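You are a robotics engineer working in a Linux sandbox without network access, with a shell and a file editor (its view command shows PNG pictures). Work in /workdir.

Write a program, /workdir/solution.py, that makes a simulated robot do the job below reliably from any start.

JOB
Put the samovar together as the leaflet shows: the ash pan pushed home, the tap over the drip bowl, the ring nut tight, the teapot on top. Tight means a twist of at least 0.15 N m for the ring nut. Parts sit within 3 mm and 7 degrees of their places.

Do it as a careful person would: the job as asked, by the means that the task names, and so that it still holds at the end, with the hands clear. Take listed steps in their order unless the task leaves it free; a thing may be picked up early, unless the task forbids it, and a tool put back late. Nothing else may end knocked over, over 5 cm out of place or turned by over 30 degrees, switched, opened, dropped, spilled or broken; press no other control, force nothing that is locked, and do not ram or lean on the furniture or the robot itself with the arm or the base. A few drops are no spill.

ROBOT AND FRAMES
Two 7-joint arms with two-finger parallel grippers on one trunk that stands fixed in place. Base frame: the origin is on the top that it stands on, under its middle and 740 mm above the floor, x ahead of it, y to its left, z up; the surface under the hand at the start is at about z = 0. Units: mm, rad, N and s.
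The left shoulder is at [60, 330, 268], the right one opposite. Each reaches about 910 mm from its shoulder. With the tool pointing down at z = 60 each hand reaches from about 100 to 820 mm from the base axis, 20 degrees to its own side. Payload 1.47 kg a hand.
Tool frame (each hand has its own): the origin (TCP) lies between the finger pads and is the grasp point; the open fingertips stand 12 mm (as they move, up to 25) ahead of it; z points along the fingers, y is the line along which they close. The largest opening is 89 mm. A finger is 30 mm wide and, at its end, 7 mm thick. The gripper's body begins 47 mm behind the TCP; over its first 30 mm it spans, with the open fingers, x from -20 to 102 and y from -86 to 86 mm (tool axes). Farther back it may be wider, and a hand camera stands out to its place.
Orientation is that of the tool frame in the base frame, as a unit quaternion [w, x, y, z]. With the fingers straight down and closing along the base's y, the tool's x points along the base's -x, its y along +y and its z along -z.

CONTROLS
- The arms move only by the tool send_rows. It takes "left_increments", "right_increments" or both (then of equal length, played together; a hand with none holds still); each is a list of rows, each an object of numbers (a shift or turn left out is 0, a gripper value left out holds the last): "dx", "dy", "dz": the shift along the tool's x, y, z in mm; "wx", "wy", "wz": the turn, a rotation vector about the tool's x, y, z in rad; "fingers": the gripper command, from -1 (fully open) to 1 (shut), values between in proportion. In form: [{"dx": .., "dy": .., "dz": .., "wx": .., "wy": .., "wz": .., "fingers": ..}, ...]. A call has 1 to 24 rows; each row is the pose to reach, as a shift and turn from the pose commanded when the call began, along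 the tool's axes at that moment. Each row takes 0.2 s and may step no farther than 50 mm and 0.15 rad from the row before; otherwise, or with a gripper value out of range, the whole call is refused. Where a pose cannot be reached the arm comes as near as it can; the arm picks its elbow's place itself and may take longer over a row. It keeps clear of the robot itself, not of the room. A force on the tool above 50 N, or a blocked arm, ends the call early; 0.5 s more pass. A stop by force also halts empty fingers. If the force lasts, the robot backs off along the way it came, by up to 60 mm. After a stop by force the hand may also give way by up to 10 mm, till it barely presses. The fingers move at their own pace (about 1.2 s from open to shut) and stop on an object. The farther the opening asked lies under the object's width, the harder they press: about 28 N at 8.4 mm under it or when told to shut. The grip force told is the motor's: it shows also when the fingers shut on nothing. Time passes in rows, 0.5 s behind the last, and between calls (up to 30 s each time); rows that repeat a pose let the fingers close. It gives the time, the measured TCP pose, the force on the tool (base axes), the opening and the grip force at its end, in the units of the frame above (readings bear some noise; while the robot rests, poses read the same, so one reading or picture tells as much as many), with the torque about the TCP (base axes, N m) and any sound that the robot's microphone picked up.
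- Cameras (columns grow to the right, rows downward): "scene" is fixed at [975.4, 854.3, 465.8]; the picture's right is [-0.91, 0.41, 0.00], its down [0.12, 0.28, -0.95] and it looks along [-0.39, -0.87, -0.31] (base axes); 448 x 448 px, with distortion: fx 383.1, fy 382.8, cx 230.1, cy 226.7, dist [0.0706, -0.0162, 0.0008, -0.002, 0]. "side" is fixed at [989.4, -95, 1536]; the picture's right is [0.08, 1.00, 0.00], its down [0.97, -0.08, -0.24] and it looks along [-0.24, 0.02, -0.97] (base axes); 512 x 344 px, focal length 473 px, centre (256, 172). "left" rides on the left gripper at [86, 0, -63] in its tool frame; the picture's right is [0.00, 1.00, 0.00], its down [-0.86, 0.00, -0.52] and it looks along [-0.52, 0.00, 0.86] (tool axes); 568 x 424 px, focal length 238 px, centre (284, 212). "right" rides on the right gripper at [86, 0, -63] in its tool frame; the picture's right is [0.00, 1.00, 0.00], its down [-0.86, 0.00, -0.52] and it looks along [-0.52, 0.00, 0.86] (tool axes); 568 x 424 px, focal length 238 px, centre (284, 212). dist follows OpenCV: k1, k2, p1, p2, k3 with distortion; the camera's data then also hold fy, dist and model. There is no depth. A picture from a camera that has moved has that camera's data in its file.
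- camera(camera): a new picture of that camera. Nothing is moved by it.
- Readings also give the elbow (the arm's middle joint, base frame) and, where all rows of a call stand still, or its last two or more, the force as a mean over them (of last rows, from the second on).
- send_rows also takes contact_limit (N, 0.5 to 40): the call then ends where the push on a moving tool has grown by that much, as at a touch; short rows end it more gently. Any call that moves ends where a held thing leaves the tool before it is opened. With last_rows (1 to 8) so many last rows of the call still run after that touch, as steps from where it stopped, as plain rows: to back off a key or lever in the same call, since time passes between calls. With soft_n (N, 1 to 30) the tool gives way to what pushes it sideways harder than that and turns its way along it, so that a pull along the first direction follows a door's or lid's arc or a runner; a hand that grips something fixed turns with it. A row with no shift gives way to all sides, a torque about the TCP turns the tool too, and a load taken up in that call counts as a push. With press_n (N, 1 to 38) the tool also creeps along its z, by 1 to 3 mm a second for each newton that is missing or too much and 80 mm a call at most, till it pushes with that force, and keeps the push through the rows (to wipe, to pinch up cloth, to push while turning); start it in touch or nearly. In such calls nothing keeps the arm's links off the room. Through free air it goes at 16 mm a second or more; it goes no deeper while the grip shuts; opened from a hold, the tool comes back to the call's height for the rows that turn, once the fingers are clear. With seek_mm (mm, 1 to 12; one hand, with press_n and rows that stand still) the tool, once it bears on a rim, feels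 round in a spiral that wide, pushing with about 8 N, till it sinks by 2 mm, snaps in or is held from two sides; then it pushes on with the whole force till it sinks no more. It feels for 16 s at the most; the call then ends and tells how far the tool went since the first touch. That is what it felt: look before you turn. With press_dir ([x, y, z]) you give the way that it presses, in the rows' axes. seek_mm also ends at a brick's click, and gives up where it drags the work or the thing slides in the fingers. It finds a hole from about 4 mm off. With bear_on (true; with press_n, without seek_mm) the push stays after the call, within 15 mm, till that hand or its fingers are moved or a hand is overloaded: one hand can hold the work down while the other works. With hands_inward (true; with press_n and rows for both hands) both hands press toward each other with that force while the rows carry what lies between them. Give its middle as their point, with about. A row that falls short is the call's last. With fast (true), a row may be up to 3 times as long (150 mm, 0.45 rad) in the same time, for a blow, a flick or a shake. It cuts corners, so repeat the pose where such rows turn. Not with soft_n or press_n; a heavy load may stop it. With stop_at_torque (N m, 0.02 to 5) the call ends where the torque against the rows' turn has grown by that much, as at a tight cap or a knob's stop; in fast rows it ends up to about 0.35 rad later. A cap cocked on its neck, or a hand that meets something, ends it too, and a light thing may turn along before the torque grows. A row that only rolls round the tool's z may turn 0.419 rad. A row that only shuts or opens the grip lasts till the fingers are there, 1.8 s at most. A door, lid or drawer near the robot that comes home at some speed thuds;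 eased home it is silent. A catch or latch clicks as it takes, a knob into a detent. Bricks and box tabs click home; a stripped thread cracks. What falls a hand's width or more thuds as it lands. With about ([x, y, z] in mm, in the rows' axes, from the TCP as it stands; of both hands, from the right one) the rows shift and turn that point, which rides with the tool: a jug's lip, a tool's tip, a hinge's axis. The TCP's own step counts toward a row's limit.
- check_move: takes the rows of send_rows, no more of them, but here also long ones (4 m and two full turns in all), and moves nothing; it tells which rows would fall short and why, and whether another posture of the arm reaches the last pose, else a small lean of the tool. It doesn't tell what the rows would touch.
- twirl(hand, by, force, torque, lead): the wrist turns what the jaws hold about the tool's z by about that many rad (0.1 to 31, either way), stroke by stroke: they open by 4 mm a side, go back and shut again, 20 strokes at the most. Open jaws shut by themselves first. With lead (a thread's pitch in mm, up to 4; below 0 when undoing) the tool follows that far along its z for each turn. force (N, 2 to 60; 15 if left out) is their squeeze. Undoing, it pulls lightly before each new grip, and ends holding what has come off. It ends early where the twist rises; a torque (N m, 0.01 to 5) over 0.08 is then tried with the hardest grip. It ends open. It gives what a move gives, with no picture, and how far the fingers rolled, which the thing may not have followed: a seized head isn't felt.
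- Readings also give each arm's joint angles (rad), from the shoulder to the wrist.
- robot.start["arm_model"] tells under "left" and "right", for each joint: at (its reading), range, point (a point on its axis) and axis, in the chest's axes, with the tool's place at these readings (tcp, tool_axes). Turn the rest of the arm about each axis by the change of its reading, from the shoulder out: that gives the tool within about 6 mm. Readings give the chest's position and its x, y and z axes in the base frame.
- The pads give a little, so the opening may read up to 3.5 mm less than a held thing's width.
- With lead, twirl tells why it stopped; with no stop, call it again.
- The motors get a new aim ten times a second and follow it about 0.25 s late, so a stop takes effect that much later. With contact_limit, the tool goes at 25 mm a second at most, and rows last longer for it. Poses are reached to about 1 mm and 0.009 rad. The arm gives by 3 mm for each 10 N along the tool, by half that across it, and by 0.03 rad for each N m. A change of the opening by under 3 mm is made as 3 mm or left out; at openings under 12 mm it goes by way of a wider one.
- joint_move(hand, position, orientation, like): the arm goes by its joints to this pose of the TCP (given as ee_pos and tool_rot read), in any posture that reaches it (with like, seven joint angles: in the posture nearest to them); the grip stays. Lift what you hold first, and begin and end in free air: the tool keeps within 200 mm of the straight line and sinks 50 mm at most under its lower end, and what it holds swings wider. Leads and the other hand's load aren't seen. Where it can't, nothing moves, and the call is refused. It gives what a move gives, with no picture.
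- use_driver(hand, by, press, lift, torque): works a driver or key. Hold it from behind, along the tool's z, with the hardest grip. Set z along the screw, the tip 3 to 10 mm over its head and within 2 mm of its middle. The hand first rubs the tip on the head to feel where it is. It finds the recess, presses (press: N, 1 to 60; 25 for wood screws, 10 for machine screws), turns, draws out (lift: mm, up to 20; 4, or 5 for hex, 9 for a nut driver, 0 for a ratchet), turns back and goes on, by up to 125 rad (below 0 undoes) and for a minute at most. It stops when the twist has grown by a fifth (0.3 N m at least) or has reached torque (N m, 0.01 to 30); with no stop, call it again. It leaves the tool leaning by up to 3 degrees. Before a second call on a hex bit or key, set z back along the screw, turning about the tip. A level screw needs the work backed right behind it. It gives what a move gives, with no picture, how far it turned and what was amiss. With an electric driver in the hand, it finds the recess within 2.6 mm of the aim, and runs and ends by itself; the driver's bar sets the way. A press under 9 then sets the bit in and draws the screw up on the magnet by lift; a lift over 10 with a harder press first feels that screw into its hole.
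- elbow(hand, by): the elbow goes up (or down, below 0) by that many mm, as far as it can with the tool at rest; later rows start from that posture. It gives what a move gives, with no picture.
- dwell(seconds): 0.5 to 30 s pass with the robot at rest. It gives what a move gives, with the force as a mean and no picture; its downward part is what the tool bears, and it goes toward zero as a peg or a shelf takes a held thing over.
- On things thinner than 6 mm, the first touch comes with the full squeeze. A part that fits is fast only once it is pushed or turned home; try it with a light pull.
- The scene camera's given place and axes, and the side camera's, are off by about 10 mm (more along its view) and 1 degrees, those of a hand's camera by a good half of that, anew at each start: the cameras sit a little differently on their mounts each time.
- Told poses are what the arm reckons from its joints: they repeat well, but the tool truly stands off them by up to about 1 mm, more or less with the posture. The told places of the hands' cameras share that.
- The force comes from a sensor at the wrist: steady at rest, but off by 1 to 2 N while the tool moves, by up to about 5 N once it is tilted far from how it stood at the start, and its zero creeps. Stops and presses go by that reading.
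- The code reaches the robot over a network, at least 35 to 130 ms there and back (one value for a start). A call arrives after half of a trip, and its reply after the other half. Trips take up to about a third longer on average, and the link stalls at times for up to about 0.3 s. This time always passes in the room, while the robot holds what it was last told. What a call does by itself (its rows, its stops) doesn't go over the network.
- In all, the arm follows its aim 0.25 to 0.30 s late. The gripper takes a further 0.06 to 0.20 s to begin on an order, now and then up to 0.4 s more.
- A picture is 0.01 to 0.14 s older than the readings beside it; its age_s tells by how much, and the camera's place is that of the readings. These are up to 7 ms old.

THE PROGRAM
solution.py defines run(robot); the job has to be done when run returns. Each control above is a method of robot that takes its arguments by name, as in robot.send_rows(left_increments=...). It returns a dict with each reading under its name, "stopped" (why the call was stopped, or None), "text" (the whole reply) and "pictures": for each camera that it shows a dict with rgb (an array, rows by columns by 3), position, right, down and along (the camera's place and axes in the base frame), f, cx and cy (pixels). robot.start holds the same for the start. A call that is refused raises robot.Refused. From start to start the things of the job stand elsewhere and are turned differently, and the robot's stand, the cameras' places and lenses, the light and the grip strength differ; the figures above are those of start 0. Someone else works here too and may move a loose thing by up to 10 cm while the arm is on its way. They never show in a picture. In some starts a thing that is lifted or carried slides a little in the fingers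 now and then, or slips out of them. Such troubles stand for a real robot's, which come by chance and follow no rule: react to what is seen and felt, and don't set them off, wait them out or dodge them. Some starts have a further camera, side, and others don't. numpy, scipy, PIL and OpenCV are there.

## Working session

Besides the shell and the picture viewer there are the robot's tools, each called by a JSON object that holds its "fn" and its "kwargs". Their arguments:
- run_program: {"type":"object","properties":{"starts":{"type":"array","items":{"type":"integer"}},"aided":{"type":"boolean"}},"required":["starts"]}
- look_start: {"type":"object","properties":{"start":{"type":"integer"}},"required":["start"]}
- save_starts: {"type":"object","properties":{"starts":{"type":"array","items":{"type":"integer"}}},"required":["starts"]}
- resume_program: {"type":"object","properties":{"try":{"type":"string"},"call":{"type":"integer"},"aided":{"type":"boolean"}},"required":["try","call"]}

Start 0 reads:
time_s: 0.0
left_ee_pos: [362.6, 147.1, 317.5]
left_tool_rot: [0.0, 0.0, 1.0, 0.0]
left_force: [0.0, 0.0, 0.0]
left_wrist_torque: [0.0, 0.0, 0.0]
left_width: 88.7
left_grasp_force: 0.0
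left_joint angles: [0.717, -0.431, -0.14, 2.197, -0.059, 1.372, -2.541]
left_elbow: [7.9, 385.1, 555.9]
right_ee_pos: [356.6, -159.5, 365.9]
right_tool_rot: [0.0, -0.001, 1.0, 0.0]
right_force: [0.0, 0.0, 0.0]
right_wrist_torque: [0.0, 0.0, 0.0]
right_width: 88.7
right_grasp_force: 0.1
right_joint angles: [1.127, -0.513, -0.44, 2.072, -0.211, 1.541, -2.4]
right_elbow: [35.8, -431.9, 547.0]
chest position: [-0.1, -0.0, 268.0]
chest axes: [[1.0, 0.0, 0.0], [0.0, 1.0, 0.0], [0.0, 0.0, 1.0]]
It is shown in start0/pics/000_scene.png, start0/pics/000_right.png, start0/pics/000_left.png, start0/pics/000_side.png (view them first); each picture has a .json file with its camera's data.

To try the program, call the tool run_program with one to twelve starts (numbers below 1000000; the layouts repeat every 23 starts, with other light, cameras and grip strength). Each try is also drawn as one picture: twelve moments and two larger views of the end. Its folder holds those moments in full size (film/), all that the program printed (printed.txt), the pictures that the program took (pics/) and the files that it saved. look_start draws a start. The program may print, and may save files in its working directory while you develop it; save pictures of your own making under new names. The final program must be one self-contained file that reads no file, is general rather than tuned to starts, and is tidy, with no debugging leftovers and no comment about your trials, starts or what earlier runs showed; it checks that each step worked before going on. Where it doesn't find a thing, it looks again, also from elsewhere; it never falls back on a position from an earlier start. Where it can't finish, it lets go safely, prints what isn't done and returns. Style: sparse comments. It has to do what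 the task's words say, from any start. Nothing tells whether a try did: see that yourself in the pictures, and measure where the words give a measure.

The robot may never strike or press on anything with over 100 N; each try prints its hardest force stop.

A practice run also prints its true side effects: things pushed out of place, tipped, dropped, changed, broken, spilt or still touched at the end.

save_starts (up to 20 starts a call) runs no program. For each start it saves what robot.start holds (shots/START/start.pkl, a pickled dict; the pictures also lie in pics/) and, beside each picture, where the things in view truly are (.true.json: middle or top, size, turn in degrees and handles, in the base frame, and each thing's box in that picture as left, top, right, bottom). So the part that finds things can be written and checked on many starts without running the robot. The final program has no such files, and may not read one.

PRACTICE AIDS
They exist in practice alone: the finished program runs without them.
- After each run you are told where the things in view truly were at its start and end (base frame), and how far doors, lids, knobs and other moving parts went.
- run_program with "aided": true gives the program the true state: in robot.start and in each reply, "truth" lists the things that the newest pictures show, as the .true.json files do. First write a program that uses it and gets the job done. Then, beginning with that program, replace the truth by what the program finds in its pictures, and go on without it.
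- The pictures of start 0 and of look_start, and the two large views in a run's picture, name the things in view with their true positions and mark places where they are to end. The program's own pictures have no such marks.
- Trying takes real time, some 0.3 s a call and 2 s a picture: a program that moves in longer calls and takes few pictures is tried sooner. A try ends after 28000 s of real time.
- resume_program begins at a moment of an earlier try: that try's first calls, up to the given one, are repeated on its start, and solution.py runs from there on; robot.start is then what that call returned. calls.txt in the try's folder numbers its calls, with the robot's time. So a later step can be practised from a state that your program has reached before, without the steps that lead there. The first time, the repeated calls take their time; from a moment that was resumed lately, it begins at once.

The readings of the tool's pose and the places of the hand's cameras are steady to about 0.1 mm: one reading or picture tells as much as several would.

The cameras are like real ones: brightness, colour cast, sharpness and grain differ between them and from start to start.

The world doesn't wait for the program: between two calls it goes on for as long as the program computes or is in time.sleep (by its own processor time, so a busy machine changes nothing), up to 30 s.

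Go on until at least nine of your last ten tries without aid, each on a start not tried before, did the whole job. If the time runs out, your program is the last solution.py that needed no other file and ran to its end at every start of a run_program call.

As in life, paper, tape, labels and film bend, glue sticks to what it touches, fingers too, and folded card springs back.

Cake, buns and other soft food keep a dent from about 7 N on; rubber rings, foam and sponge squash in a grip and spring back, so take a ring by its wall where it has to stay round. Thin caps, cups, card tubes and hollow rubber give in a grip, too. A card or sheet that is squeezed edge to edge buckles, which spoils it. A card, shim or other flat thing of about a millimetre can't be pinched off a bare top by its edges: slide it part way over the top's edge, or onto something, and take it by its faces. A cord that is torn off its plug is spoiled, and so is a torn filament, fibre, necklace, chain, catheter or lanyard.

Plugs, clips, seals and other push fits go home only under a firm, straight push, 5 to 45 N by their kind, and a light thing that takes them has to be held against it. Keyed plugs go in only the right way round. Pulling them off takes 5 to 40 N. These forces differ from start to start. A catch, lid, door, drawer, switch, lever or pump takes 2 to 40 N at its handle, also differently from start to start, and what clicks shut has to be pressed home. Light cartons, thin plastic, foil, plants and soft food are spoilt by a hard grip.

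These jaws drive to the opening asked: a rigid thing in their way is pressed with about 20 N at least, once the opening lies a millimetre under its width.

```bash
cd /workdir; ls -laR . | head -50; for f in start0/pics/*.json; do echo $f; cat $f; echo; done; nproc; free -g; python3 -c "import cv2,scipy,numpy;print(cv2.__version__,scipy.__version__,numpy.__version__)"; pip list 2>/dev/null
```

```text
.:
total 16
drwxr-xr-x  4 agent agent 4096 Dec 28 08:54 .
drwxr-xr-x 22 root  root  4096 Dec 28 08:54 ..
drwxr-xr-x  2 agent agent 4096 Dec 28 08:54 pics
drwxr-xr-x  3 agent agent 4096 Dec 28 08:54 start0

./pics:
total 8
drwxr-xr-x 2 agent agent 4096 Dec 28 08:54 .
drwxr-xr-x 4 agent agent 4096 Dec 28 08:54 ..

./start0:
total 12
drwxr-xr-x 3 agent agent 4096 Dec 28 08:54 .
drwxr-xr-x 4 agent agent 4096 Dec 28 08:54 ..
drwxr-xr-x 2 agent agent 4096 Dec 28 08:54 pics

./start0/pics:
total 1392
drwxr-xr-x 2 agent agent   4096 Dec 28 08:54 .
drwxr-xr-x 3 agent agent   4096 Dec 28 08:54 ..
-rw-r--r-- 1 agent agent    192 Jan  1  1970 000_left.json
-rw-r--r-- 1 agent agent 399725 Jan  1  1970 000_left.png
-rw-r--r-- 1 agent agent    192 Jan  1  1970 000_right.json
-rw-r--r-- 1 agent agent 377841 Jan  1  1970 000_right.png
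-rw-r--r-- 1 agent agent    269 Jan  1  1970 000_scene.json
-rw-r--r-- 1 agent agent 337167 Jan  1  1970 000_scene.png
-rw-r--r-- 1 agent agent    195 Jan  1  1970 000_side.json
-rw-r--r-- 1 agent agent 276455 Jan  1  1970 000_side.png
start0/pics/000_left.json
{"position": [276.3, 146.8, 380.9], "right": [-0.0006, 1.0, 0.0007], "down": [0.8558, 0.0002, 0.5173], "along": [0.5173, 0.0009, -0.8558], "f": 237.5, "cx": 284.0, "cy": 212.0, "age_s": 0.117}
start0/pics/000_right.json
{"position": [270.0, -159.2, 428.9], "right": [-0.0029, 1.0, 0.0011], "down": [0.8556, 0.0019, 0.5178], "along": [0.5178, 0.0024, -0.8556], "f": 237.5, "cx": 284.0, "cy": 212.0, "age_s": 0.11}
start0/pics/000_scene.json
{"position": [975.4, 854.3, 465.8], "right": [-0.9132, 0.4076, 0.0], "down": [0.125, 0.28, -0.9518], "along": [-0.388, -0.8692, -0.3067], "f": 383.1, "cx": 230.1, "cy": 226.7, "fy": 382.8, "dist": [0.0706, -0.0162, 0.0008, -0.002, 0], "model": "radial", "age_s": 0.111}
start0/pics/000_side.json
{"position": [989.4, -95.0, 1536.0], "right": [0.0791, 0.9969, 0.0], "down": [0.9684, -0.0769, -0.2371], "along": [-0.2364, 0.0188, -0.9715], "f": 472.6, "cx": 256.0, "cy": 172.0, "age_s": 0.119}
2
               total        used        free      shared  buff/cache   available
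Mem:               3           0           3           0           0           3
Swap:              0           0           0
4.12.0 1.16.1 2.3.5
```

View /workdir/start0/pics/000_scene.png

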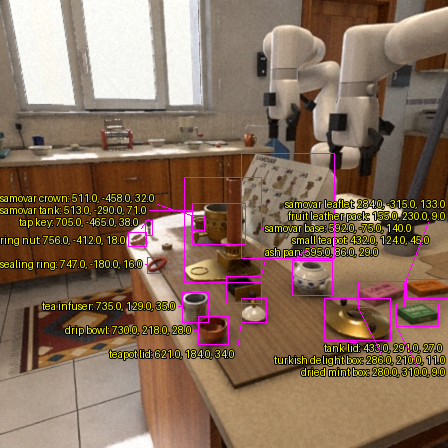

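View /workdir/start0/pics/000_right.png

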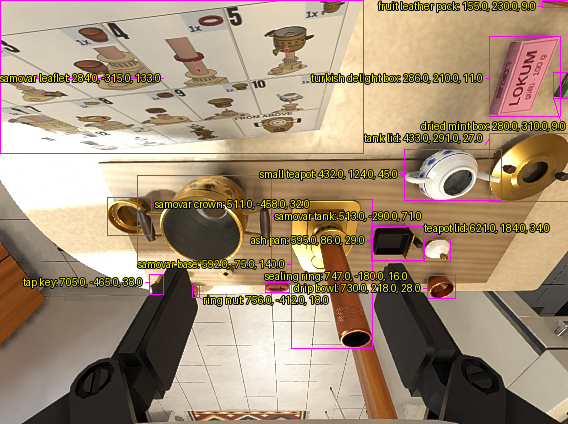

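View /workdir/start0/pics/000_left.png

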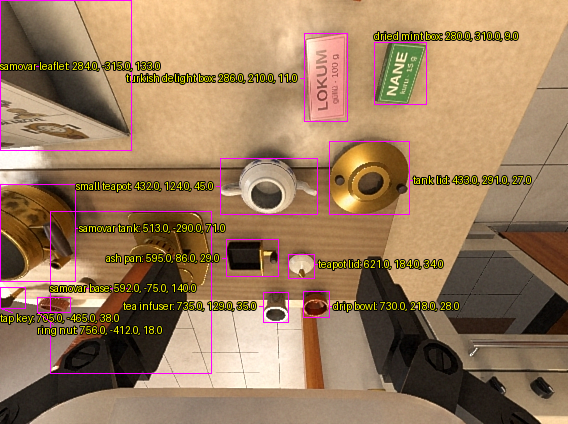

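View /workdir/start0/pics/000_side.png

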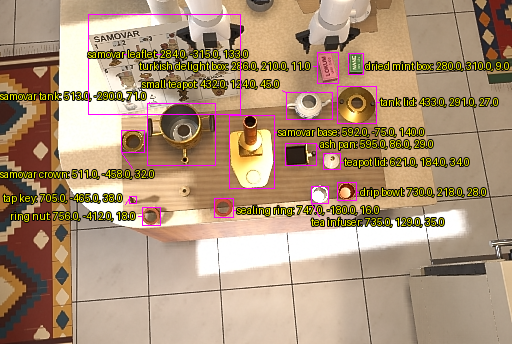

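{"fn": "save_starts", "kwargs": {"starts": [0,1,2,3,4,5,6,7,8,9,10,11,12,13,14,15,16,17,18,19]}}

```text
shots/0: start.pkl, pics/000_scene.true.json, pics/000_right.true.json, pics/000_left.true.json, pics/000_side.true.json
shots/1: start.pkl, pics/000_scene.true.json, pics/000_right.true.json, pics/000_left.true.json, pics/000_side.true.json
shots/2: start.pkl, pics/000_scene.true.json, pics/000_right.true.json, pics/000_left.true.json, pics/000_side.true.json
shots/3: start.pkl, pics/000_scene.true.json, pics/000_right.true.json, pics/000_left.true.json, pics/000_side.true.json
shots/4: start.pkl, pics/000_scene.true.json, pics/000_right.true.json, pics/000_left.true.json, pics/000_side.true.json
shots/5: start.pkl, pics/000_scene.true.json, pics/000_right.true.json, pics/000_left.true.json, pics/000_side.true.json
shots/6: start.pkl, pics/000_scene.true.json, pics/000_right.true.json, pics/000_left.true.json, pics/000_side.true.json
shots/7: start.pkl, pics/000_scene.true.json, pics/000_right.true.json, pics/000_left.true.json, pics/000_side.true.json
shots/8: start.pkl, pics/000_scene.true.json, pics/000_right.true.json, pics/000_left.true.json, pics/000_side.true.json
shots/9: start.pkl, pics/000_scene.true.json, pics/000_right.true.json, pics/000_left.true.json, pics/000_side.true.json
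shots/10: start.pkl, pics/000_scene.true.json, pics/000_right.true.json, pics/000_left.true.json, pics/000_side.true.json
shots/11: start.pkl, pics/000_scene.true.json, pics/000_right.true.json, pics/000_left.true.json, pics/000_side.true.json
shots/12: start.pkl, pics/000_scene.true.json, pics/000_right.true.json, pics/000_left.true.json, pics/000_side.true.json
shots/13: start.pkl, pics/000_scene.true.json, pics/000_right.true.json, pics/000_left.true.json, pics/000_side.true.json
shots/14: start.pkl, pics/000_scene.true.json, pics/000_right.true.json, pics/000_left.true.json, pics/000_side.true.json
shots/15: start.pkl, pics/000_scene.true.json, pics/000_right.true.json, pics/000_left.true.json, pics/000_side.true.json
shots/16: start.pkl, pics/000_scene.true.json, pics/000_right.true.json, pics/000_left.true.json, pics/000_side.true.json
shots/17: start.pkl, pics/000_scene.true.json, pics/000_right.true.json, pics/000_left.true.json, pics/000_side.true.json
shots/18: start.pkl, pics/000_scene.true.json, pics/000_right.true.json, pics/000_left.true.json, pics/000_side.true.json
shots/19: start.pkl, pics/000_scene.true.json, pics/000_right.true.json, pics/000_left.true.json, pics/000_side.true.json
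```

{"fn": "save_starts", "kwargs": {"starts": [20,21,22]}}

```text
shots/20: start.pkl, pics/000_scene.true.json, pics/000_right.true.json, pics/000_left.true.json, pics/000_side.true.json
shots/21: start.pkl, pics/000_scene.true.json, pics/000_right.true.json, pics/000_left.true.json, pics/000_side.true.json
shots/22: start.pkl, pics/000_scene.true.json, pics/000_right.true.json, pics/000_left.true.json, pics/000_side.true.json
```

```bash
cd /workdir; sed -n 120,420p truth_all.txt | grep -v -e mint -e fruit -e delight | sed 's/ {}//; s/\.0//g'
```

```text
--- 7 ['scene', 'left', 'right', 'side']
  ash pan                [595, 37, 29] [99, 68, 34] 90 0 [12, 46]
  drip bowl              [755, 29, 24] [58, 58, 32] -117 34 [-11, 60]
  ring nut               [686, -469, 21] [56, 56, 18] 176 0 [12, 30]
  samovar base           [593, -125, 140] [140, 195, 256] 90 0 [12, 268]
  samovar crown          [479, -527, 32] [76, 76, 40] 30 0 [12, 52]
  samovar leaflet        [253, -379, 133] [420, 193, 265] 80 0 [0, 265]
  samovar tank           [513, -340, 71] [214, 177, 118] 90 0 [12, 130]
  sealing ring           [749, -219, 15] [60, 60, 8] 51 22 [-5, 34]
  small teapot           [480, 61, 45] [152, 92, 66] 90 0 [12, 78]
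  tank lid               [546, 274, 27] [130, 130, 30] -159 0 [12, 42]
  tap key                [468, -188, 38] [25, 16, 52] -144 0 [12, 64]
  tea infuser            [707, 135, 35] [54, 54, 46] 18 0 [12, 58]
  teapot lid             [676, 292, 34] [54, 54, 43] -163 0 [12, 55]
--- 8 ['scene', 'left', 'right', 'side']
  ash pan                [595, 36, 29] [99, 68, 34] 90 0 [12, 46]
  drip bowl              [420, -110, 28] [58, 58, 32] 97 0 [12, 44]
  ring nut               [691, -542, 21] [56, 56, 18] 12 0 [12, 30]
  samovar base           [592, -125, 140] [140, 195, 256] 90 0 [12, 268]
  samovar crown          [545, -535, 32] [76, 76, 40] 88 0 [12, 52]
  samovar leaflet        [234, -371, 133] [420, 193, 265] 89 0 [0, 265]
  samovar tank           [513, -340, 71] [214, 177, 118] 90 0 [12, 130]
  sealing ring           [655, -412, 16] [60, 60, 8] -13 0 [12, 20]
  small teapot           [498, 54, 45] [152, 92, 66] -94 0 [12, 78]
  tank lid               [463, 237, 27] [130, 130, 30] 112 0 [12, 42]
  tap key                [677, -281, 38] [25, 16, 52] -115 0 [12, 64]
  tea infuser            [693, 293, 35] [54, 54, 46] -23 0 [12, 58]
  teapot lid             [744, 127, 34] [54, 54, 43] 17 0 [12, 55]
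--- 9 ['scene', 'left', 'right', 'side']
  ash pan                [595, -14, 29] [99, 68, 34] 90 0 [12, 46]
  drip bowl              [426, -165, 28] [58, 58, 32] 49 0 [12, 44]
  ring nut               [699, -578, 21] [56, 56, 18] 134 0 [12, 30]
  samovar base           [592, -175, 140] [140, 195, 256] 90 0 [12, 268]
  samovar crown          [521, -632, 20] [76, 76, 40] 133 0 [0, 40]
  samovar leaflet        [312, -492, 81] [420, 193, 265] 82 101 [-39, 201]
  samovar tank           [566, -391, 71] [214, 177, 118] -13 0 [12, 130]
  sealing ring           [750, -156, 14] [60, 60, 8] -126 21 [-4, 33]
  small teapot           [438, 29, 45] [152, 92, 66] -4 0 [12, 78]
  tank lid               [433, 238, 23] [130, 130, 30] 21 9 [-4, 51]
  tap key                [720, -394, 38] [25, 16, 52] -97 0 [12, 64]
  tea infuser            [725, 126, 35] [54, 54, 46] 72 0 [12, 58]
  teapot lid             [606, 130, 34] [54, 54, 43] -166 0 [12, 55]
--- 10 ['scene', 'left', 'right', 'side']
  ash pan                [558, -33, 29] [99, 68, 34] -180 0 [12, 46]
  drip bowl              [677, -6, 28] [58, 58, 32] -124 0 [12, 44]
  ring nut               [682, -413, 21] [56, 56, 18] 43 0 [12, 30]
  samovar base           [543, -175, 140] [140, 195, 256] 90 0 [12, 268]
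  samovar board          [530, -175, 14] [860, 330, 28] 90 0 [0, 28]
  samovar crown          [523, -639, 20] [76, 76, 40] -114 0 [0, 40]
  samovar leaflet        [260, -435, 133] [420, 193, 265] 90 0 [0, 265]
  samovar tank           [463, -390, 71] [214, 177, 118] 90 0 [12, 130]
  sealing ring           [701, -172, 14] [60, 60, 8] -57 20 [-4, 32]
  small teapot           [414, -7, 45] [152, 92, 66] -179 0 [12, 78]
  tank lid               [385, 222, 25] [130, 130, 30] -157 10 [-6, 55]
  tap key                [621, -585, 38] [25, 16, 52] -6 0 [12, 64]
  tea infuser            [671, 106, 35] [54, 54, 46] 134 0 [12, 58]
  teapot lid             [554, 123, 34] [54, 54, 43] 153 0 [12, 55]
--- 11 ['scene', 'left', 'right', 'side']
  ash pan                [545, -13, 29] [99, 68, 34] 90 0 [12, 46]
  drip bowl              [665, 186, 28] [58, 58, 32] 130 0 [12, 44]
  ring nut               [604, -501, 21] [56, 56, 18] -155 0 [12, 30]
  samovar base           [543, -175, 140] [140, 195, 256] 90 0 [12, 268]
  samovar board          [530, -175, 14] [860, 330, 28] 90 0 [0, 28]
  samovar crown          [521, -620, 28] [76, 76, 40] -106 22 [-8, 64]
  samovar leaflet        [234, -416, 133] [420, 193, 265] 92 0 [0, 265]
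  samovar tank           [463, -390, 71] [214, 177, 118] 90 0 [12, 130]
  sealing ring           [703, -153, 14] [60, 60, 8] -127 19 [-4, 31]
  small teapot           [404, -17, 45] [152, 92, 66] -22 0 [12, 78]
  tank lid               [385, 180, 27] [130, 130, 30] 167 0 [12, 42]
  tap key                [584, -395, 38] [25, 16, 52] 103 0 [12, 64]
  tea infuser            [556, 233, 35] [54, 54, 46] -98 0 [12, 58]
  teapot lid             [679, 60, 34] [54, 54, 43] -76 0 [12, 55]
--- 12 ['scene', 'left', 'right', 'side']
  ash pan                [545, 36, 29] [99, 68, 34] 90 0 [12, 46]
  drip bowl              [685, -39, 28] [58, 58, 32] -176 0 [12, 44]
  ring nut               [677, -296, 21] [56, 56, 18] 6 0 [12, 30]
  samovar base           [542, -125, 140] [140, 195, 256] 90 0 [12, 268]
  samovar crown          [530, -551, 32] [76, 76, 40] 83 0 [12, 52]
  samovar leaflet        [236, -348, 133] [420, 193, 265] 85 0 [0, 265]
  samovar tank           [463, -340, 71] [214, 177, 118] 90 0 [12, 130]
  sealing ring           [629, -536, 16] [60, 60, 8] 147 0 [12, 20]
  small teapot           [384, 91, 45] [152, 92, 66] 176 0 [12, 78]
  tank lid               [400, 257, 27] [130, 130, 30] -132 0 [12, 42]
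  tap key                [678, -141, 38] [25, 16, 52] -6 0 [12, 64]
  tea infuser            [603, 190, 35] [54, 54, 46] 138 0 [12, 58]
  teapot lid             [668, 290, 34] [54, 54, 43] -149 0 [12, 55]
--- 13 ['scene', 'left', 'right', 'side']
  ash pan                [595, -13, 29] [99, 68, 34] 90 0 [12, 46]
  drip bowl              [742, -196, 28] [58, 58, 32] 88 0 [12, 44]
  ring nut               [694, -534, 21] [56, 56, 18] 152 0 [12, 30]
  samovar base           [593, -175, 140] [140, 195, 256] 90 0 [12, 268]
  samovar crown          [499, -604, 32] [76, 76, 40] -19 0 [12, 52]
  samovar leaflet        [266, -423, 133] [420, 193, 265] 96 0 [0, 265]
  samovar tank           [513, -390, 71] [214, 177, 118] 90 0 [12, 130]
  sealing ring           [723, -309, 16] [60, 60, 8] 21 0 [12, 20]
  small teapot           [422, -92, 45] [152, 92, 66] 102 0 [12, 78]
  tank lid               [465, 177, 27] [130, 130, 30] 81 0 [12, 42]
  tap key                [632, -393, 38] [25, 16, 52] -118 0 [12, 64]
  tea infuser            [655, 99, 35] [54, 54, 46] 94 0 [12, 58]
  teapot lid             [692, 215, 34] [54, 54, 43] 178 0 [12, 55]
--- 14 ['scene', 'left', 'right', 'side']
  ash pan                [584, 79, 29] [99, 68, 34] 12 0 [12, 46]
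  drip bowl              [707, 101, 24] [58, 58, 32] 31 30 [-10, 57]
  ring nut               [690, -453, 21] [56, 56, 18] 104 0 [12, 30]
  samovar base           [503, -83, 140] [140, 195, 256] -82 0 [12, 268]
  samovar board          [530, -75, 14] [860, 330, 28] 90 0 [0, 28]
  samovar crown          [530, -526, 26] [76, 76, 40] 74 18 [-7, 60]
  samovar leaflet        [234, -317, 133] [420, 193, 265] 90 0 [0, 265]
  samovar tank           [463, -290, 71] [214, 177, 118] 90 0 [12, 130]
  sealing ring           [670, -239, 16] [60, 60, 8] 161 0 [12, 20]
  small teapot           [414, 124, 45] [152, 92, 66] 178 0 [12, 78]
  tank lid               [403, 273, 27] [130, 130, 30] -11 0 [12, 42]
  tap key                [652, -322, 38] [25, 16, 52] 149 0 [12, 64]
  tea infuser            [580, 205, 35] [54, 54, 46] 90 0 [12, 58]
  teapot lid             [643, 283, 34] [54, 54, 43] -143 0 [12, 55]
--- 15 ['scene', 'left', 'right', 'side']
  ash pan                [587, 20, 29] [99, 68, 34] 16 0 [12, 46]
  drip bowl              [688, 69, 28] [58, 58, 32] -86 0 [12, 44]
  ring nut               [682, -572, 21] [56, 56, 18] 122 0 [12, 30]
  samovar base           [549, -171, 140] [140, 195, 256] 90 0 [12, 268]
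  samovar board          [536, -171, 14] [860, 330, 28] 90 0 [0, 28]
  samovar crown          [528, -556, 32] [76, 76, 40] 90 0 [12, 52]
  samovar leaflet        [231, -420, 133] [420, 193, 265] 86 0 [0, 265]
  samovar tank           [469, -386, 71] [214, 177, 118] 90 0 [12, 130]
  sealing ring           [623, -298, 16] [60, 60, 8] -63 0 [12, 20]
  small teapot           [425, -12, 45] [152, 92, 66] 178 0 [12, 78]
  tank lid               [444, 230, 27] [130, 130, 30] -133 0 [12, 42]
  tap key                [656, -418, 38] [25, 16, 52] -136 0 [12, 64]
  tea infuser            [587, 170, 35] [54, 54, 46] 85 0 [12, 58]
  teapot lid             [693, 186, 34] [54, 54, 43] 102 0 [12, 55]
--- 16 ['scene', 'left', 'right', 'side']
  ash pan                [585, 57, 29] [99, 68, 34] 9 0 [12, 46]
  drip bowl              [699, 58, 28] [58, 58, 32] 101 0 [12, 44]
  ring nut               [619, -401, 21] [56, 56, 18] -57 0 [12, 30]
  samovar base           [554, -80, 140] [140, 195, 256] 89 0 [12, 268]
  samovar crown          [480, -485, 32] [76, 76, 40] 73 0 [12, 52]
  samovar leaflet        [234, -330, 133] [420, 193, 265] 92 0 [0, 265]
  samovar tank           [469, -294, 71] [214, 177, 118] 89 0 [12, 130]
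  sealing ring           [696, -175, 16] [60, 60, 8] 85 0 [12, 20]
  small teapot           [435, 72, 45] [152, 92, 66] -2 0 [12, 78]
  tank lid               [427, 300, 27] [130, 130, 30] 103 0 [12, 42]
  tap key                [384, -77, 38] [25, 16, 52] -133 0 [12, 64]
  tea infuser            [663, 198, 35] [54, 54, 46] -93 0 [12, 58]
  teapot lid             [673, 335, 34] [54, 54, 43] -126 0 [12, 55]
--- 17 ['scene', 'left', 'right', 'side']
  ash pan                [596, 71, 29] [99, 68, 34] -113 0 [12, 46]
  drip bowl              [735, 203, 28] [58, 58, 32] -149 0 [12, 44]
  ring nut               [638, -493, 21] [56, 56, 18] -59 0 [12, 30]
  samovar base           [593, -75, 140] [140, 195, 256] 90 0 [12, 268]
  samovar crown          [479, -486, 32] [76, 76, 40] -153 0 [12, 52]
  samovar leaflet        [262, -331, 133] [420, 193, 265] 85 0 [0, 265]
  samovar tank           [513, -290, 71] [214, 177, 118] 90 0 [12, 130]
  sealing ring           [731, -460, 16] [60, 60, 8] -60 0 [12, 20]
  small teapot           [480, 111, 45] [152, 92, 66] 90 0 [12, 78]
  tank lid               [490, 280, 27] [130, 130, 30] 90 0 [12, 42]
  tap key                [725, -144, 38] [25, 16, 52] -46 0 [12, 64]
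  tea infuser            [739, -29, 35] [54, 54, 46] 12 0 [12, 58]
  teapot lid             [692, 341, 34] [54, 54, 43] 174 0 [12, 55]
--- 18 ['scene', 'left', 'right', 'side']
  ash pan                [595, 37, 29] [99, 68, 34] 90 0 [12, 46]
  drip bowl              [731, 254, 28] [58, 58, 32] -129 0 [12, 44]
  ring nut               [741, -370, 21] [56, 56, 18] 38 0 [12, 30]
  samovar base           [697, -205, 140] [140, 195, 256] -1 0 [12, 268]
  samovar crown          [525, -551, 32] [76, 76, 40] 133 0 [12, 52]
  samovar leaflet        [263, -353, 133] [420, 193, 265] 90 0 [0, 265]
  samovar tank           [513, -340, 71] [214, 177, 118] 90 0 [12, 130]
  sealing ring           [421, -117, 16] [60, 60, 8] 11 0 [12, 20]
  small teapot           [489, 20, 45] [152, 92, 66] 93 0 [12, 78]
  tank lid               [490, 230, 27] [130, 130, 30] 90 0 [12, 42]
  tap key                [640, -374, 38] [25, 16, 52] 94 0 [12, 64]
  tea infuser            [676, -10, 35] [54, 54, 46] -92 0 [12, 58]
  teapot lid             [707, 164, 34] [54, 54, 43] 9 0 [12, 55]
--- 19 ['scene', 'left', 'right', 'side']
  ash pan                [545, -13, 29] [99, 68, 34] 90 0 [12, 46]
  drip bowl              [684, -40, 28] [58, 58, 32] -42 0 [12, 44]
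  ring nut               [663, -300, 21] [56, 56, 18] -83 0 [12, 30]
  samovar base           [488, -167, 140] [140, 195, 256] -98 0 [12, 268]
  samovar board          [530, -175, 14] [860, 330, 28] 90 0 [0, 28]
  samovar crown          [527, -629, 26] [76, 76, 40] 145 16 [-8, 60]
  samovar leaflet        [246, -425, 133] [420, 193, 265] 89 0 [0, 265]
  samovar tank           [463, -390, 71] [214, 177, 118] 90 0 [12, 130]
  sealing ring           [692, -193, 16] [60, 60, 8] 96 0 [12, 20]
  small teapot           [430, 11, 45] [152, 92, 66] 90 0 [12, 78]
  tank lid               [408, 244, 25] [130, 130, 30] -178 10 [-5, 55]
  tap key                [683, -128, 38] [25, 16, 52] -14 0 [12, 64]
  tea infuser            [580, 105, 35] [54, 54, 46] 90 0 [12, 58]
  teapot lid             [542, 221, 34] [54, 54, 43] -125 0 [12, 55]
--- 20 ['scene', 'left', 'right', 'side']
  ash pan                [545, 86, 29] [99, 68, 34] 90 0 [12, 46]
  drip bowl              [672, 44, 28] [58, 58, 32] -23 0 [12, 44]
  ring nut               [699, -466, 20] [56, 56, 18] 70 26 [-4, 44]
  samovar base           [479, -60, 140] [140, 195, 256] 89 0 [12, 268]
  samovar board          [530, -75, 14] [860, 330, 28] 90 0 [0, 28]
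  samovar crown          [521, -495, 32] [76, 76, 40] -1 0 [12, 52]
  samovar leaflet        [231, -317, 133] [420, 193, 265] 93 0 [0, 265]
  samovar tank           [494, -284, 71] [214, 177, 118] 92 0 [12, 130]
  sealing ring           [701, -179, 14] [60, 60, 8] -116 20 [-4, 32]
  small teapot           [446, 123, 45] [152, 92, 66] 92 0 [12, 78]
  tank lid               [440, 280, 27] [130, 130, 30] 90 0 [12, 42]
  tap key                [701, -109, 26] [25, 16, 52] -146 0 [0, 52]
  tea infuser            [687, 170, 35] [54, 54, 46] -87 0 [12, 58]
  teapot lid             [610, 338, 34] [54, 54, 43] -93 0 [12, 55]
--- 21 ['scene', 'left', 'right', 'side']
  ash pan                [662, 8, 29] [99, 68, 34] 143 0 [12, 46]
  drip bowl              [782, 206, 28] [58, 58, 32] 137 0 [12, 44]
  ring nut               [718, -499, 21] [56, 56, 18] 159 0 [12, 30]
  samovar base           [646, -173, 140] [140, 195, 256] 90 0 [12, 268]
  samovar crown          [576, -564, 32] [76, 76, 40] 123 0 [12, 52]
  samovar leaflet        [294, -431, 133] [420, 193, 265] 92 0 [0, 265]
  samovar tank           [568, -388, 71] [214, 177, 118] 90 0 [12, 130]
  sealing ring           [772, -307, 16] [60, 60, 8] 156 0 [12, 20]
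  small teapot           [532, 12, 45] [152, 92, 66] 90 0 [12, 78]
  tank lid               [514, 228, 27] [130, 130, 30] -74 0 [12, 42]
  tap key                [791, -389, 38] [25, 16, 52] 83 0 [12, 64]
  tea infuser            [664, 149, 35] [54, 54, 46] -163 0 [12, 58]
  teapot lid             [790, 15, 34] [54, 54, 43] -44 0 [12, 55]
--- 22 ['scene', 'left', 'right', 'side']
  ash pan                [623, 28, 29] [99, 68, 34] 137 0 [12, 46]
  drip bowl              [636, 248, 28] [58, 58, 32] 13 0 [12, 44]
  ring nut               [681, -508, 21] [56, 56, 18] 78 0 [12, 30]
  samovar base           [598, -121, 140] [140, 195, 256] 91 0 [12, 268]
  samovar crown          [580, -591, 20] [76, 76, 40] 3 0 [0, 40]
  samovar leaflet        [256, -383, 133] [420, 193, 265] 100 0 [0, 265]
  samovar tank           [520, -337, 71] [214, 177, 118] 91 0 [12, 130]
  sealing ring           [721, -239, 16] [60, 60, 8] -9 0 [12, 20]
  small teapot           [445, 54, 45] [152, 92, 66] 29 0 [12, 78]
  tank lid               [455, 237, 27] [130, 130, 30] 76 0 [12, 42]
  tap key                [749, -338, 38] [25, 16, 52] 123 0 [12, 64]
  tea infuser            [605, 150, 35] [54, 54, 46] -179 0 [12, 58]
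  teapot lid             [762, 137, 28] [54, 54, 43] -143 32 [-10, 66]
```

```bash
cd /workdir; mkdir -p v; python3 -c "
from PIL import Image
for k in range(4):
    W=Image.new('RGB',(3*660,2*480))
    for i in range(6):
        s=k*6+i
        if s>22: break
        im=Image.open(f'shots/{s}/pics/000_side.png').convert('RGB'); print(s,im.size)
        im=im.crop((40,0,440,290)).resize((660,480),Image.LANCZOS)
        W.paste(im,((i%3)*660,(i//3)*480))
    W.save(f'v/side{k}.png')
"
```

```text
0 (512, 344)
1 (512, 344)
2 (512, 344)
3 (512, 344)
4 (512, 344)
5 (512, 344)
6 (512, 344)
7 (512, 344)
8 (512, 344)
9 (512, 344)
10 (512, 344)
11 (512, 344)
12 (512, 344)
13 (512, 344)
14 (512, 344)
15 (512, 344)
16 (512, 344)
17 (512, 344)
18 (512, 344)
19 (512, 344)
20 (512, 344)
21 (512, 344)
22 (512, 344)
```

View /workdir/v/side0.png

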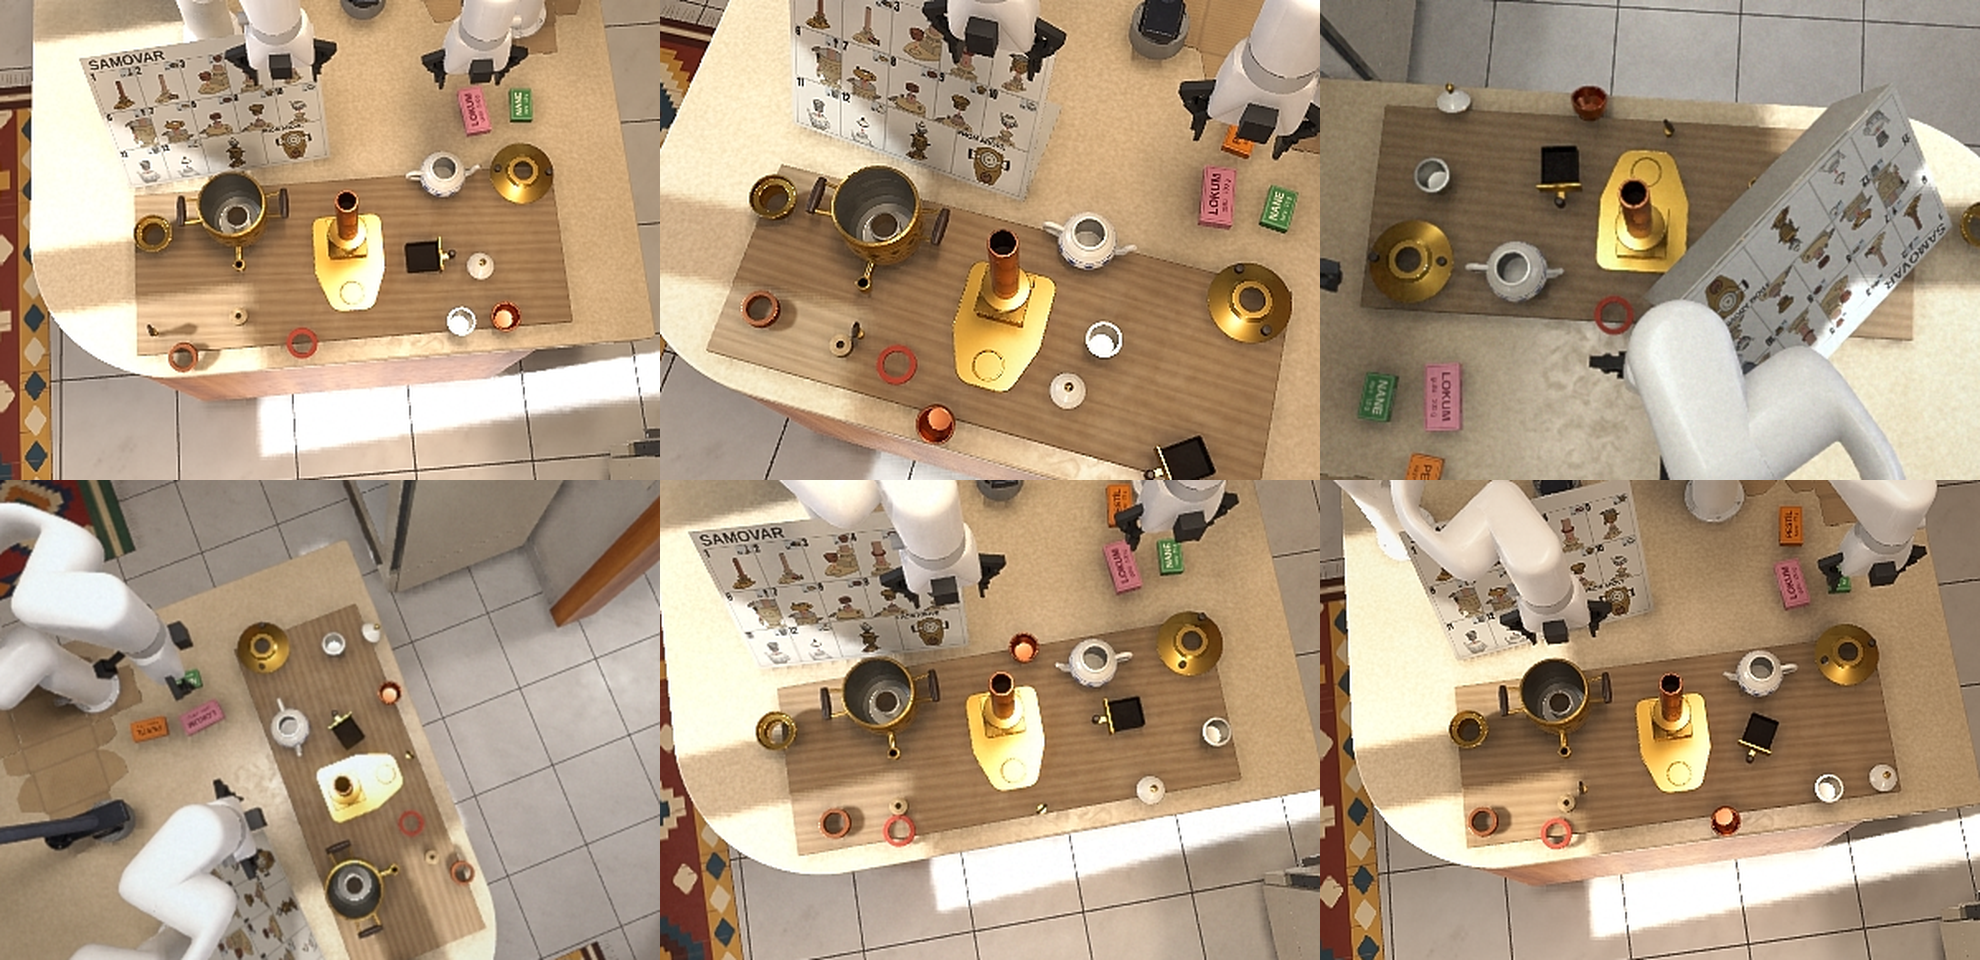

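View /workdir/v/side1.png

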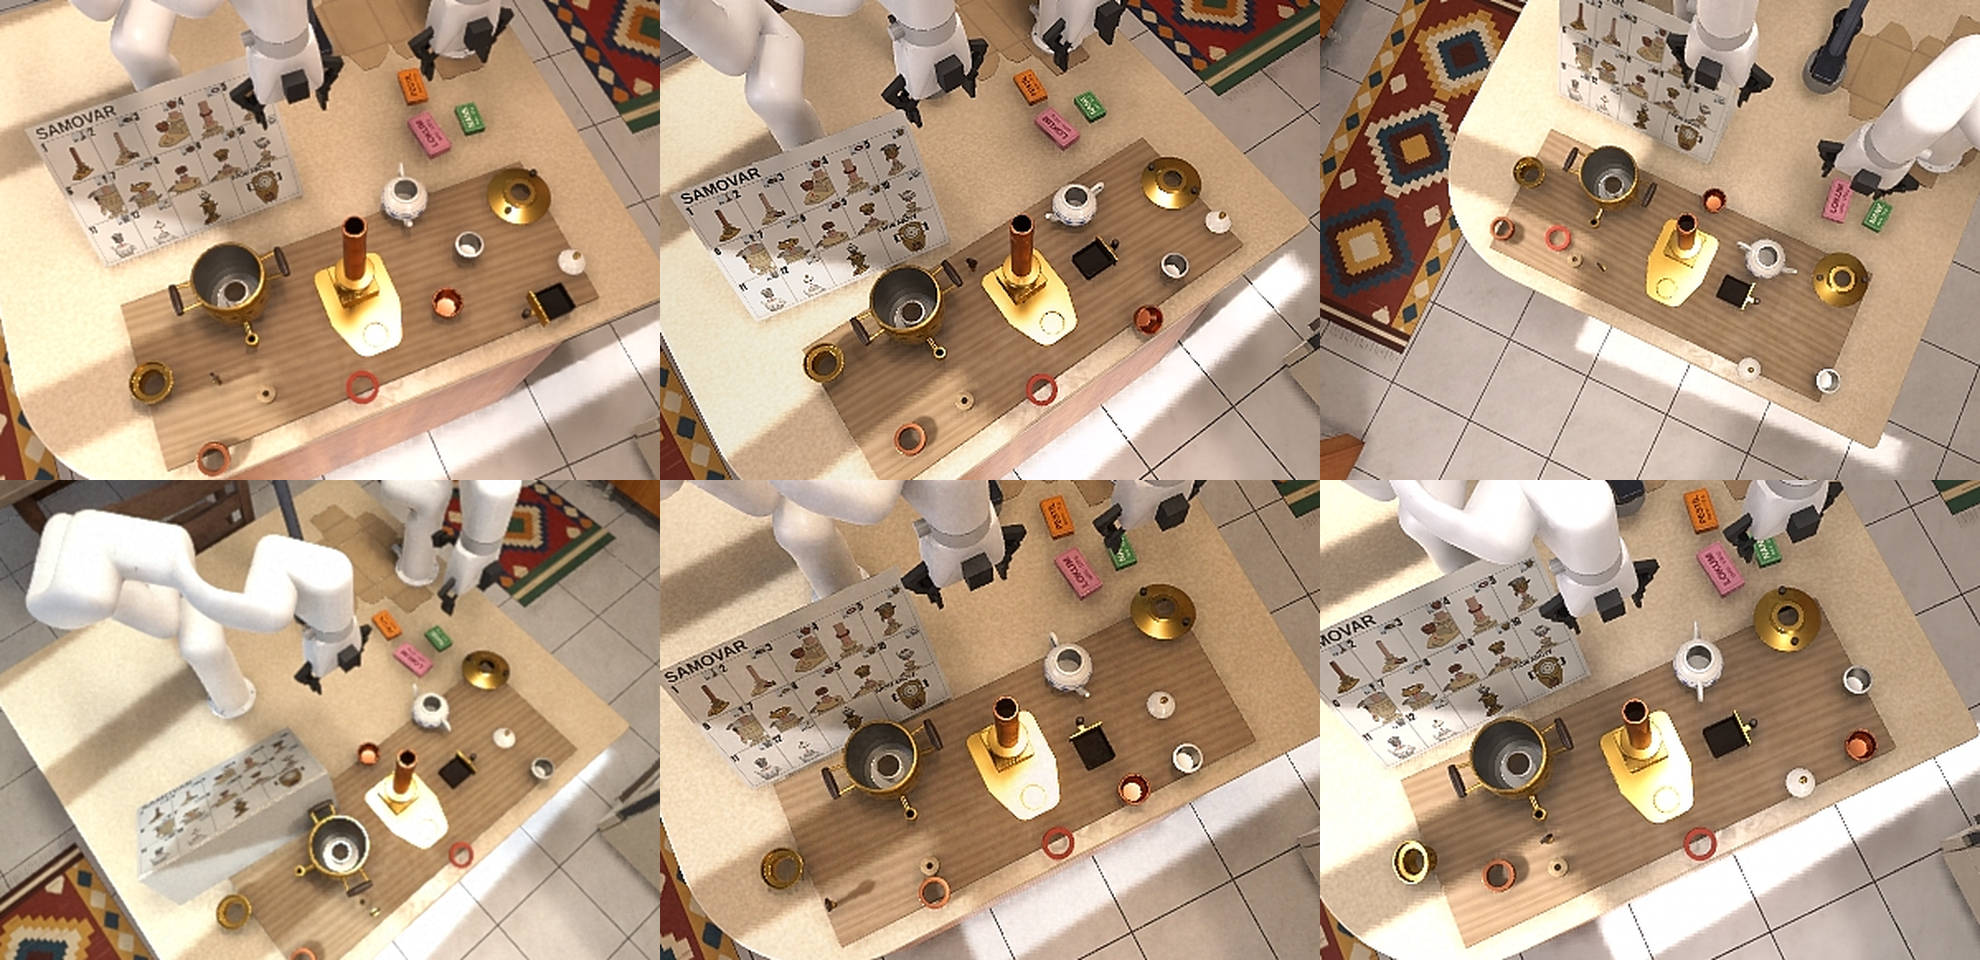

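```bash
cd /workdir; cat > lib0.py <<'EOF'
import numpy as np, pickle
from scipy.spatial.transform import Rotation as Rot
def q2R(q): return Rot.from_quat([q[1],q[2],q[3],q[0]]).as_matrix()
def R2q(R):
    q=Rot.from_matrix(R).as_quat(); return [float(q[3]),float(q[0]),float(q[1]),float(q[2])]
def Rz(a): return Rot.from_rotvec([0,0,a]).as_matrix()
def Ry(a): return Rot.from_rotvec([0,a,0]).as_matrix()
def Rx(a): return Rot.from_rotvec([a,0,0]).as_matrix()
DOWN=np.diag([-1.,1,-1])
rad=np.radians
class Bot:
    def __init__(s,robot):
        s.r=robot; s.last=robot.start; s.n=0
        s.cmd={h:(np.array(robot.start[h+'_ee_pos'],float),q2R(robot.start[h+'_tool_rot'])) for h in('left','right')}
    def pose(s,h): return np.array(s.last[h+'_ee_pos'],float),q2R(s.last[h+'_tool_rot'])
    def move(s,h,p,R=None,fingers=None,step=40,**kw):
        p0,R0=s.cmd[h]; p=np.array(p,float)
        if R is None: R=R0
        w=Rot.from_matrix(R0.T@R).as_rotvec()
        n=max(1,int(np.ceil(max(np.linalg.norm(p-p0)/step,np.linalg.norm(w)/0.13))))
        k=0
        while k<n:
            m=min(24,n-k); pc,Rc=s.cmd[h]; rows=[]
            for i in range(1,m+1):
                t=(k+i)/n; pi=p0+(p-p0)*t; Ri=R0@Rot.from_rotvec(w*t).as_matrix()
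                d=Rc.T@(pi-pc); ww=Rot.from_matrix(Rc.T@Ri).as_rotvec()
                row=dict(zip(('dx','dy','dz','wx','wy','wz'),map(float,(*d,*ww))))
                if fingers is not None: row['fingers']=fingers
                rows.append(row)
            s.last=s.r.send_rows(**{h+'_increments':rows},**kw); s.cmd[h]=(pi,Ri); k+=m
            if s.last['stopped']:
                print('STOP',s.last['stopped']); s.cmd[h]=s.pose(h); break
        e=np.linalg.norm(s.pose(h)[0]-p)
        if e>2: print('short',h,np.round(p),np.round(s.pose(h)[0]),s.last['text'][-300:]); s.cmd[h]=s.pose(h)
        return s.last
    def jmove(s,h,p,R,**kw):
        try:
            s.last=s.r.joint_move(hand=h,position=[float(x) for x in p],orientation=R2q(R),**kw); s.cmd[h]=s.pose(h); return True
        except s.r.Refused as e: print('refused',e); return False
    def pic(s,c):
        r=s.r.camera(camera=c); return r['pictures'][c]
EOF
cat > mk.sh <<'EOF'
#!/bin/bash
cat "$@" > /workdir/solution.py
EOF
chmod +x mk.sh
cat > e1.py <<'EOF'
def run(robot):
    import time,os
    print(os.getcwd(), os.cpu_count(), [a for a in dir(robot) if not a.startswith('_')])
    b=Bot(robot)
    t=time.time()
    r=b.move('right',[430,-200,420])
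    print(time.time()-t, r['text'], list(r), list(r['pictures']))
    b.move('right',[470,-300,400],Rz(rad(-90))@DOWN)
    print(b.last['right_joint angles'])
    b.move('right',[470,-300,400],Rz(rad(-175))@DOWN)
    print(b.last['right_joint angles'])
    t=time.time()
    r=robot.camera(camera='right'); print(time.time()-t,r['text'],list(r))
    for p,tl in (([440,-300,270],30),([400,-400,280],30),([400,-200,280],30),([420,-400,200],30),([420,-200,200],30)):
        b.move('right',p,Rz(rad(5))@Ry(rad(tl))@Rz(rad(-180))@DOWN)
        print(b.last['right_joint angles'])
        b.pic('right')
EOF
./mk.sh lib0.py e1.py
```

```text
(no output)
```

{"fn": "run_program", "kwargs": {"starts": [0], "aided": true}}

```text
start 0: the program ran to its end; ended at 18 s after 14 calls; force stops 0; side effects: none; picture: runs/003_start0/film.png
truly, at the start (base frame, mm): samovar base middle [592.0, -75.0, 140.0], turned 90.0 degrees; ash pan middle [595.0, 86.0, 29.0], turned 90.0 degrees; drip bowl middle [730.0, 218.0, 28.0], turned -70.0 degrees; sealing ring middle [747.0, -180.0, 16.0], turned 61.0 degrees; samovar tank middle [513.0, -290.0, 71.0], turned 90.0 degrees; tap key middle [705.0, -465.0, 38.0], turned -162.0 degrees; tank lid middle [433.0, 291.0, 27.0], turned 81.0 degrees; samovar crown middle [511.0, -458.0, 32.0], turned 16.0 degrees; small teapot middle [432.0, 124.0, 45.0], turned -89.0 degrees; tea infuser middle [735.0, 129.0, 35.0], turned 125.0 degrees; teapot lid middle [621.0, 184.0, 34.0], turned -75.0 degrees; ring nut middle [756.0, -412.0, 18.0], turned -93.0 degrees; turkish delight box middle [286.0, 210.0, 11.0], turned -174.0 degrees; samovar leaflet middle [284.0, -315.0, 133.0], turned 95.0 degrees; dried mint box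 middle [280.0, 310.0, 9.0], turned 175.0 degrees; fruit leather pack middle [155.0, 230.0, 9.0], turned 172.0 degrees
truly, at the end (base frame, mm): samovar base middle [592.0, -75.0, 140.0], turned 90.0 degrees; ash pan middle [595.0, 86.0, 29.0], turned 90.0 degrees; drip bowl middle [730.0, 218.0, 28.0], turned -70.0 degrees; sealing ring middle [747.0, -180.0, 16.0], turned 61.0 degrees; samovar tank middle [513.0, -290.0, 71.0], turned 90.0 degrees; tap key middle [705.0, -465.0, 38.0], turned -162.0 degrees; tank lid middle [433.0, 291.0, 27.0], turned 81.0 degrees; samovar crown middle [511.0, -458.0, 32.0], turned 16.0 degrees; small teapot middle [432.0, 124.0, 45.0], turned -89.0 degrees; tea infuser middle [735.0, 129.0, 35.0], turned 125.0 degrees; teapot lid middle [621.0, 184.0, 34.0], turned -75.0 degrees; ring nut middle [756.0, -412.0, 18.0], turned -93.0 degrees; samovar leaflet middle [284.0, -315.0, 133.0], turned 95.0 degrees; samovar board middle [580.0, -75.0, 14.0], turned 90.0 degrees; turkish delight box middle [286.0, 210.0, 11.0], turned -174.0 degrees; dried mint box middle [280.0, 310.0, 9.0], turned 175.0 degrees
/workdir/runs/003_start0 2 ['Refused', 'start']
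2.550992727279663 time_s: 1.2
left_ee_pos: [362.7, 147.1, 317.4]
left_tool_rot: [0.0, 0.0, 1.0, 0.0]
left_force: [-0.1, -0.1, 0.1]
left_wrist_torque: [0.01, -0.01, 0.0]
left_width: 88.7
left_grasp_force: 0.1
left_joint angles: [0.717, -0.431, -0.14, 2.197, -0.059, 1.372, -2.541]
left_elbow: [7.9, 385.1, 555.9]
right_ee_pos: [430.1, -199.7, 420.0]
right_tool_rot: [-0.001, -0.001, 1.0, 0.001]
right_force: [0.1, -0.2, -0.2]
right_wrist_torque: [0.03, 0.01, 0.0]
right_width: 88.7
right_grasp_force: 0.1
right_joint angles: [1.115, -0.312, -0.613, 1.738, -0.176, 1.662, -2.635]
right_elbow: [65.0, -388.1, 559.9]
right joints allow a turn about the tool's z of: [5.76, -1.396]
chest position: [-0.1, -0.0, 268.0]
chest axes: [[1.0, 0.0, 0.0], [0.0, 1.0, 0.0], [0.0, 0.0, 1.0]] ['stopped', 'text', 'time_s', 'left_ee_pos', 'left_tool_rot', 'left_force', 'left_wrist_torque', 'left_width', 'left_grasp_force', 'left_joint angles', 'left_elbow', 'right_ee_pos', 'right_tool_rot', 'right_force', 'right_wrist_torque', 'right_width', 'right_grasp_force', 'right_joint angles', 'right_elbow', "right joints allow a turn about the tool's z of", 'chest position', 'chest axes', 'truth', 'pictures'] []
[0.763, -0.241, -0.579, 1.752, -0.129, 1.595, -1.381]
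[0.607, -0.223, -0.452, 1.756, -0.099, 1.588, 0.077]
1.448066234588623 taken ['stopped', 'text', 'taken', 'truth', 'pictures']
[0.55, 0.141, -0.503, 1.754, 0.04, 1.785, -0.056]
[0.452, -0.014, -0.571, 1.89, -0.11, 1.772, -0.199]
[0.621, 0.054, -0.339, 1.819, 0.113, 1.785, 0.187]
[0.476, 0.134, -0.623, 1.979, -0.047, 1.56, -0.239]
[0.66, 0.176, -0.403, 1.909, 0.145, 1.59, 0.12]
```

```bash
cd /workdir; ls -R runs/003_start0 | head -60; cat runs/003_start0/calls.txt | cut -c1-200
```

```text
runs/003_start0:
calls.txt
film
film.png
pics
printed.txt
solution.py

runs/003_start0/film:
00_0s.png
01_0s.png
02_7s.png
03_7s.png
04_7s.png
05_13s.png
06_13s.png
07_18s.png
08_18s.png
09_18s.png
10_18s.png
11_18s.png

runs/003_start0/pics:
000_left.json
000_left.png
000_right.json
000_right.png
000_scene.json
000_scene.png
000_side.json
000_side.png
005_right.json
005_right.png
007_right.json
007_right.png
009_right.json
009_right.png
012_right.json
012_right.png
014_right.json
014_right.png
017_right.json
017_right.png
1 1.2 s send_rows
2 4.4 s send_rows
3 7.3 s send_rows
4 7.4 s camera
5 9.1 s send_rows
6 9.1 s camera
7 10.3 s send_rows
8 10.3 s camera
9 12.7 s send_rows
10 12.7 s camera
11 15.3 s send_rows
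12 15.3 s camera
13 17.7 s send_rows
14 17.8 s camera
```

```bash
cd /workdir; cat > mont.py <<'EOF'
import sys
from PIL import Image, ImageDraw
out,cols,sc=sys.argv[1],int(sys.argv[2]),float(sys.argv[3]); fs=sys.argv[4:]
ims=[Image.open(f).convert('RGB') for f in fs]
w=int(max(i.width for i in ims)*sc);h=int(max(i.height for i in ims)*sc)
W=Image.new('RGB',(cols*w,((len(ims)+cols-1)//cols)*h))
for k,(f,i) in enumerate(zip(fs,ims)):
    i=i.resize((int(i.width*sc),int(i.height*sc)),Image.LANCZOS); ImageDraw.Draw(i).text((3,3),f.split('/')[-1],fill=(255,0,255))
    W.paste(i,((k%cols)*w,(k//cols)*h))
W.save(out)
EOF
python3 mont.py v/a.png 3 1.1 runs/003_start0/pics/0{05,07,09,12,14,17}_right.png
```

```text
(no output)
```

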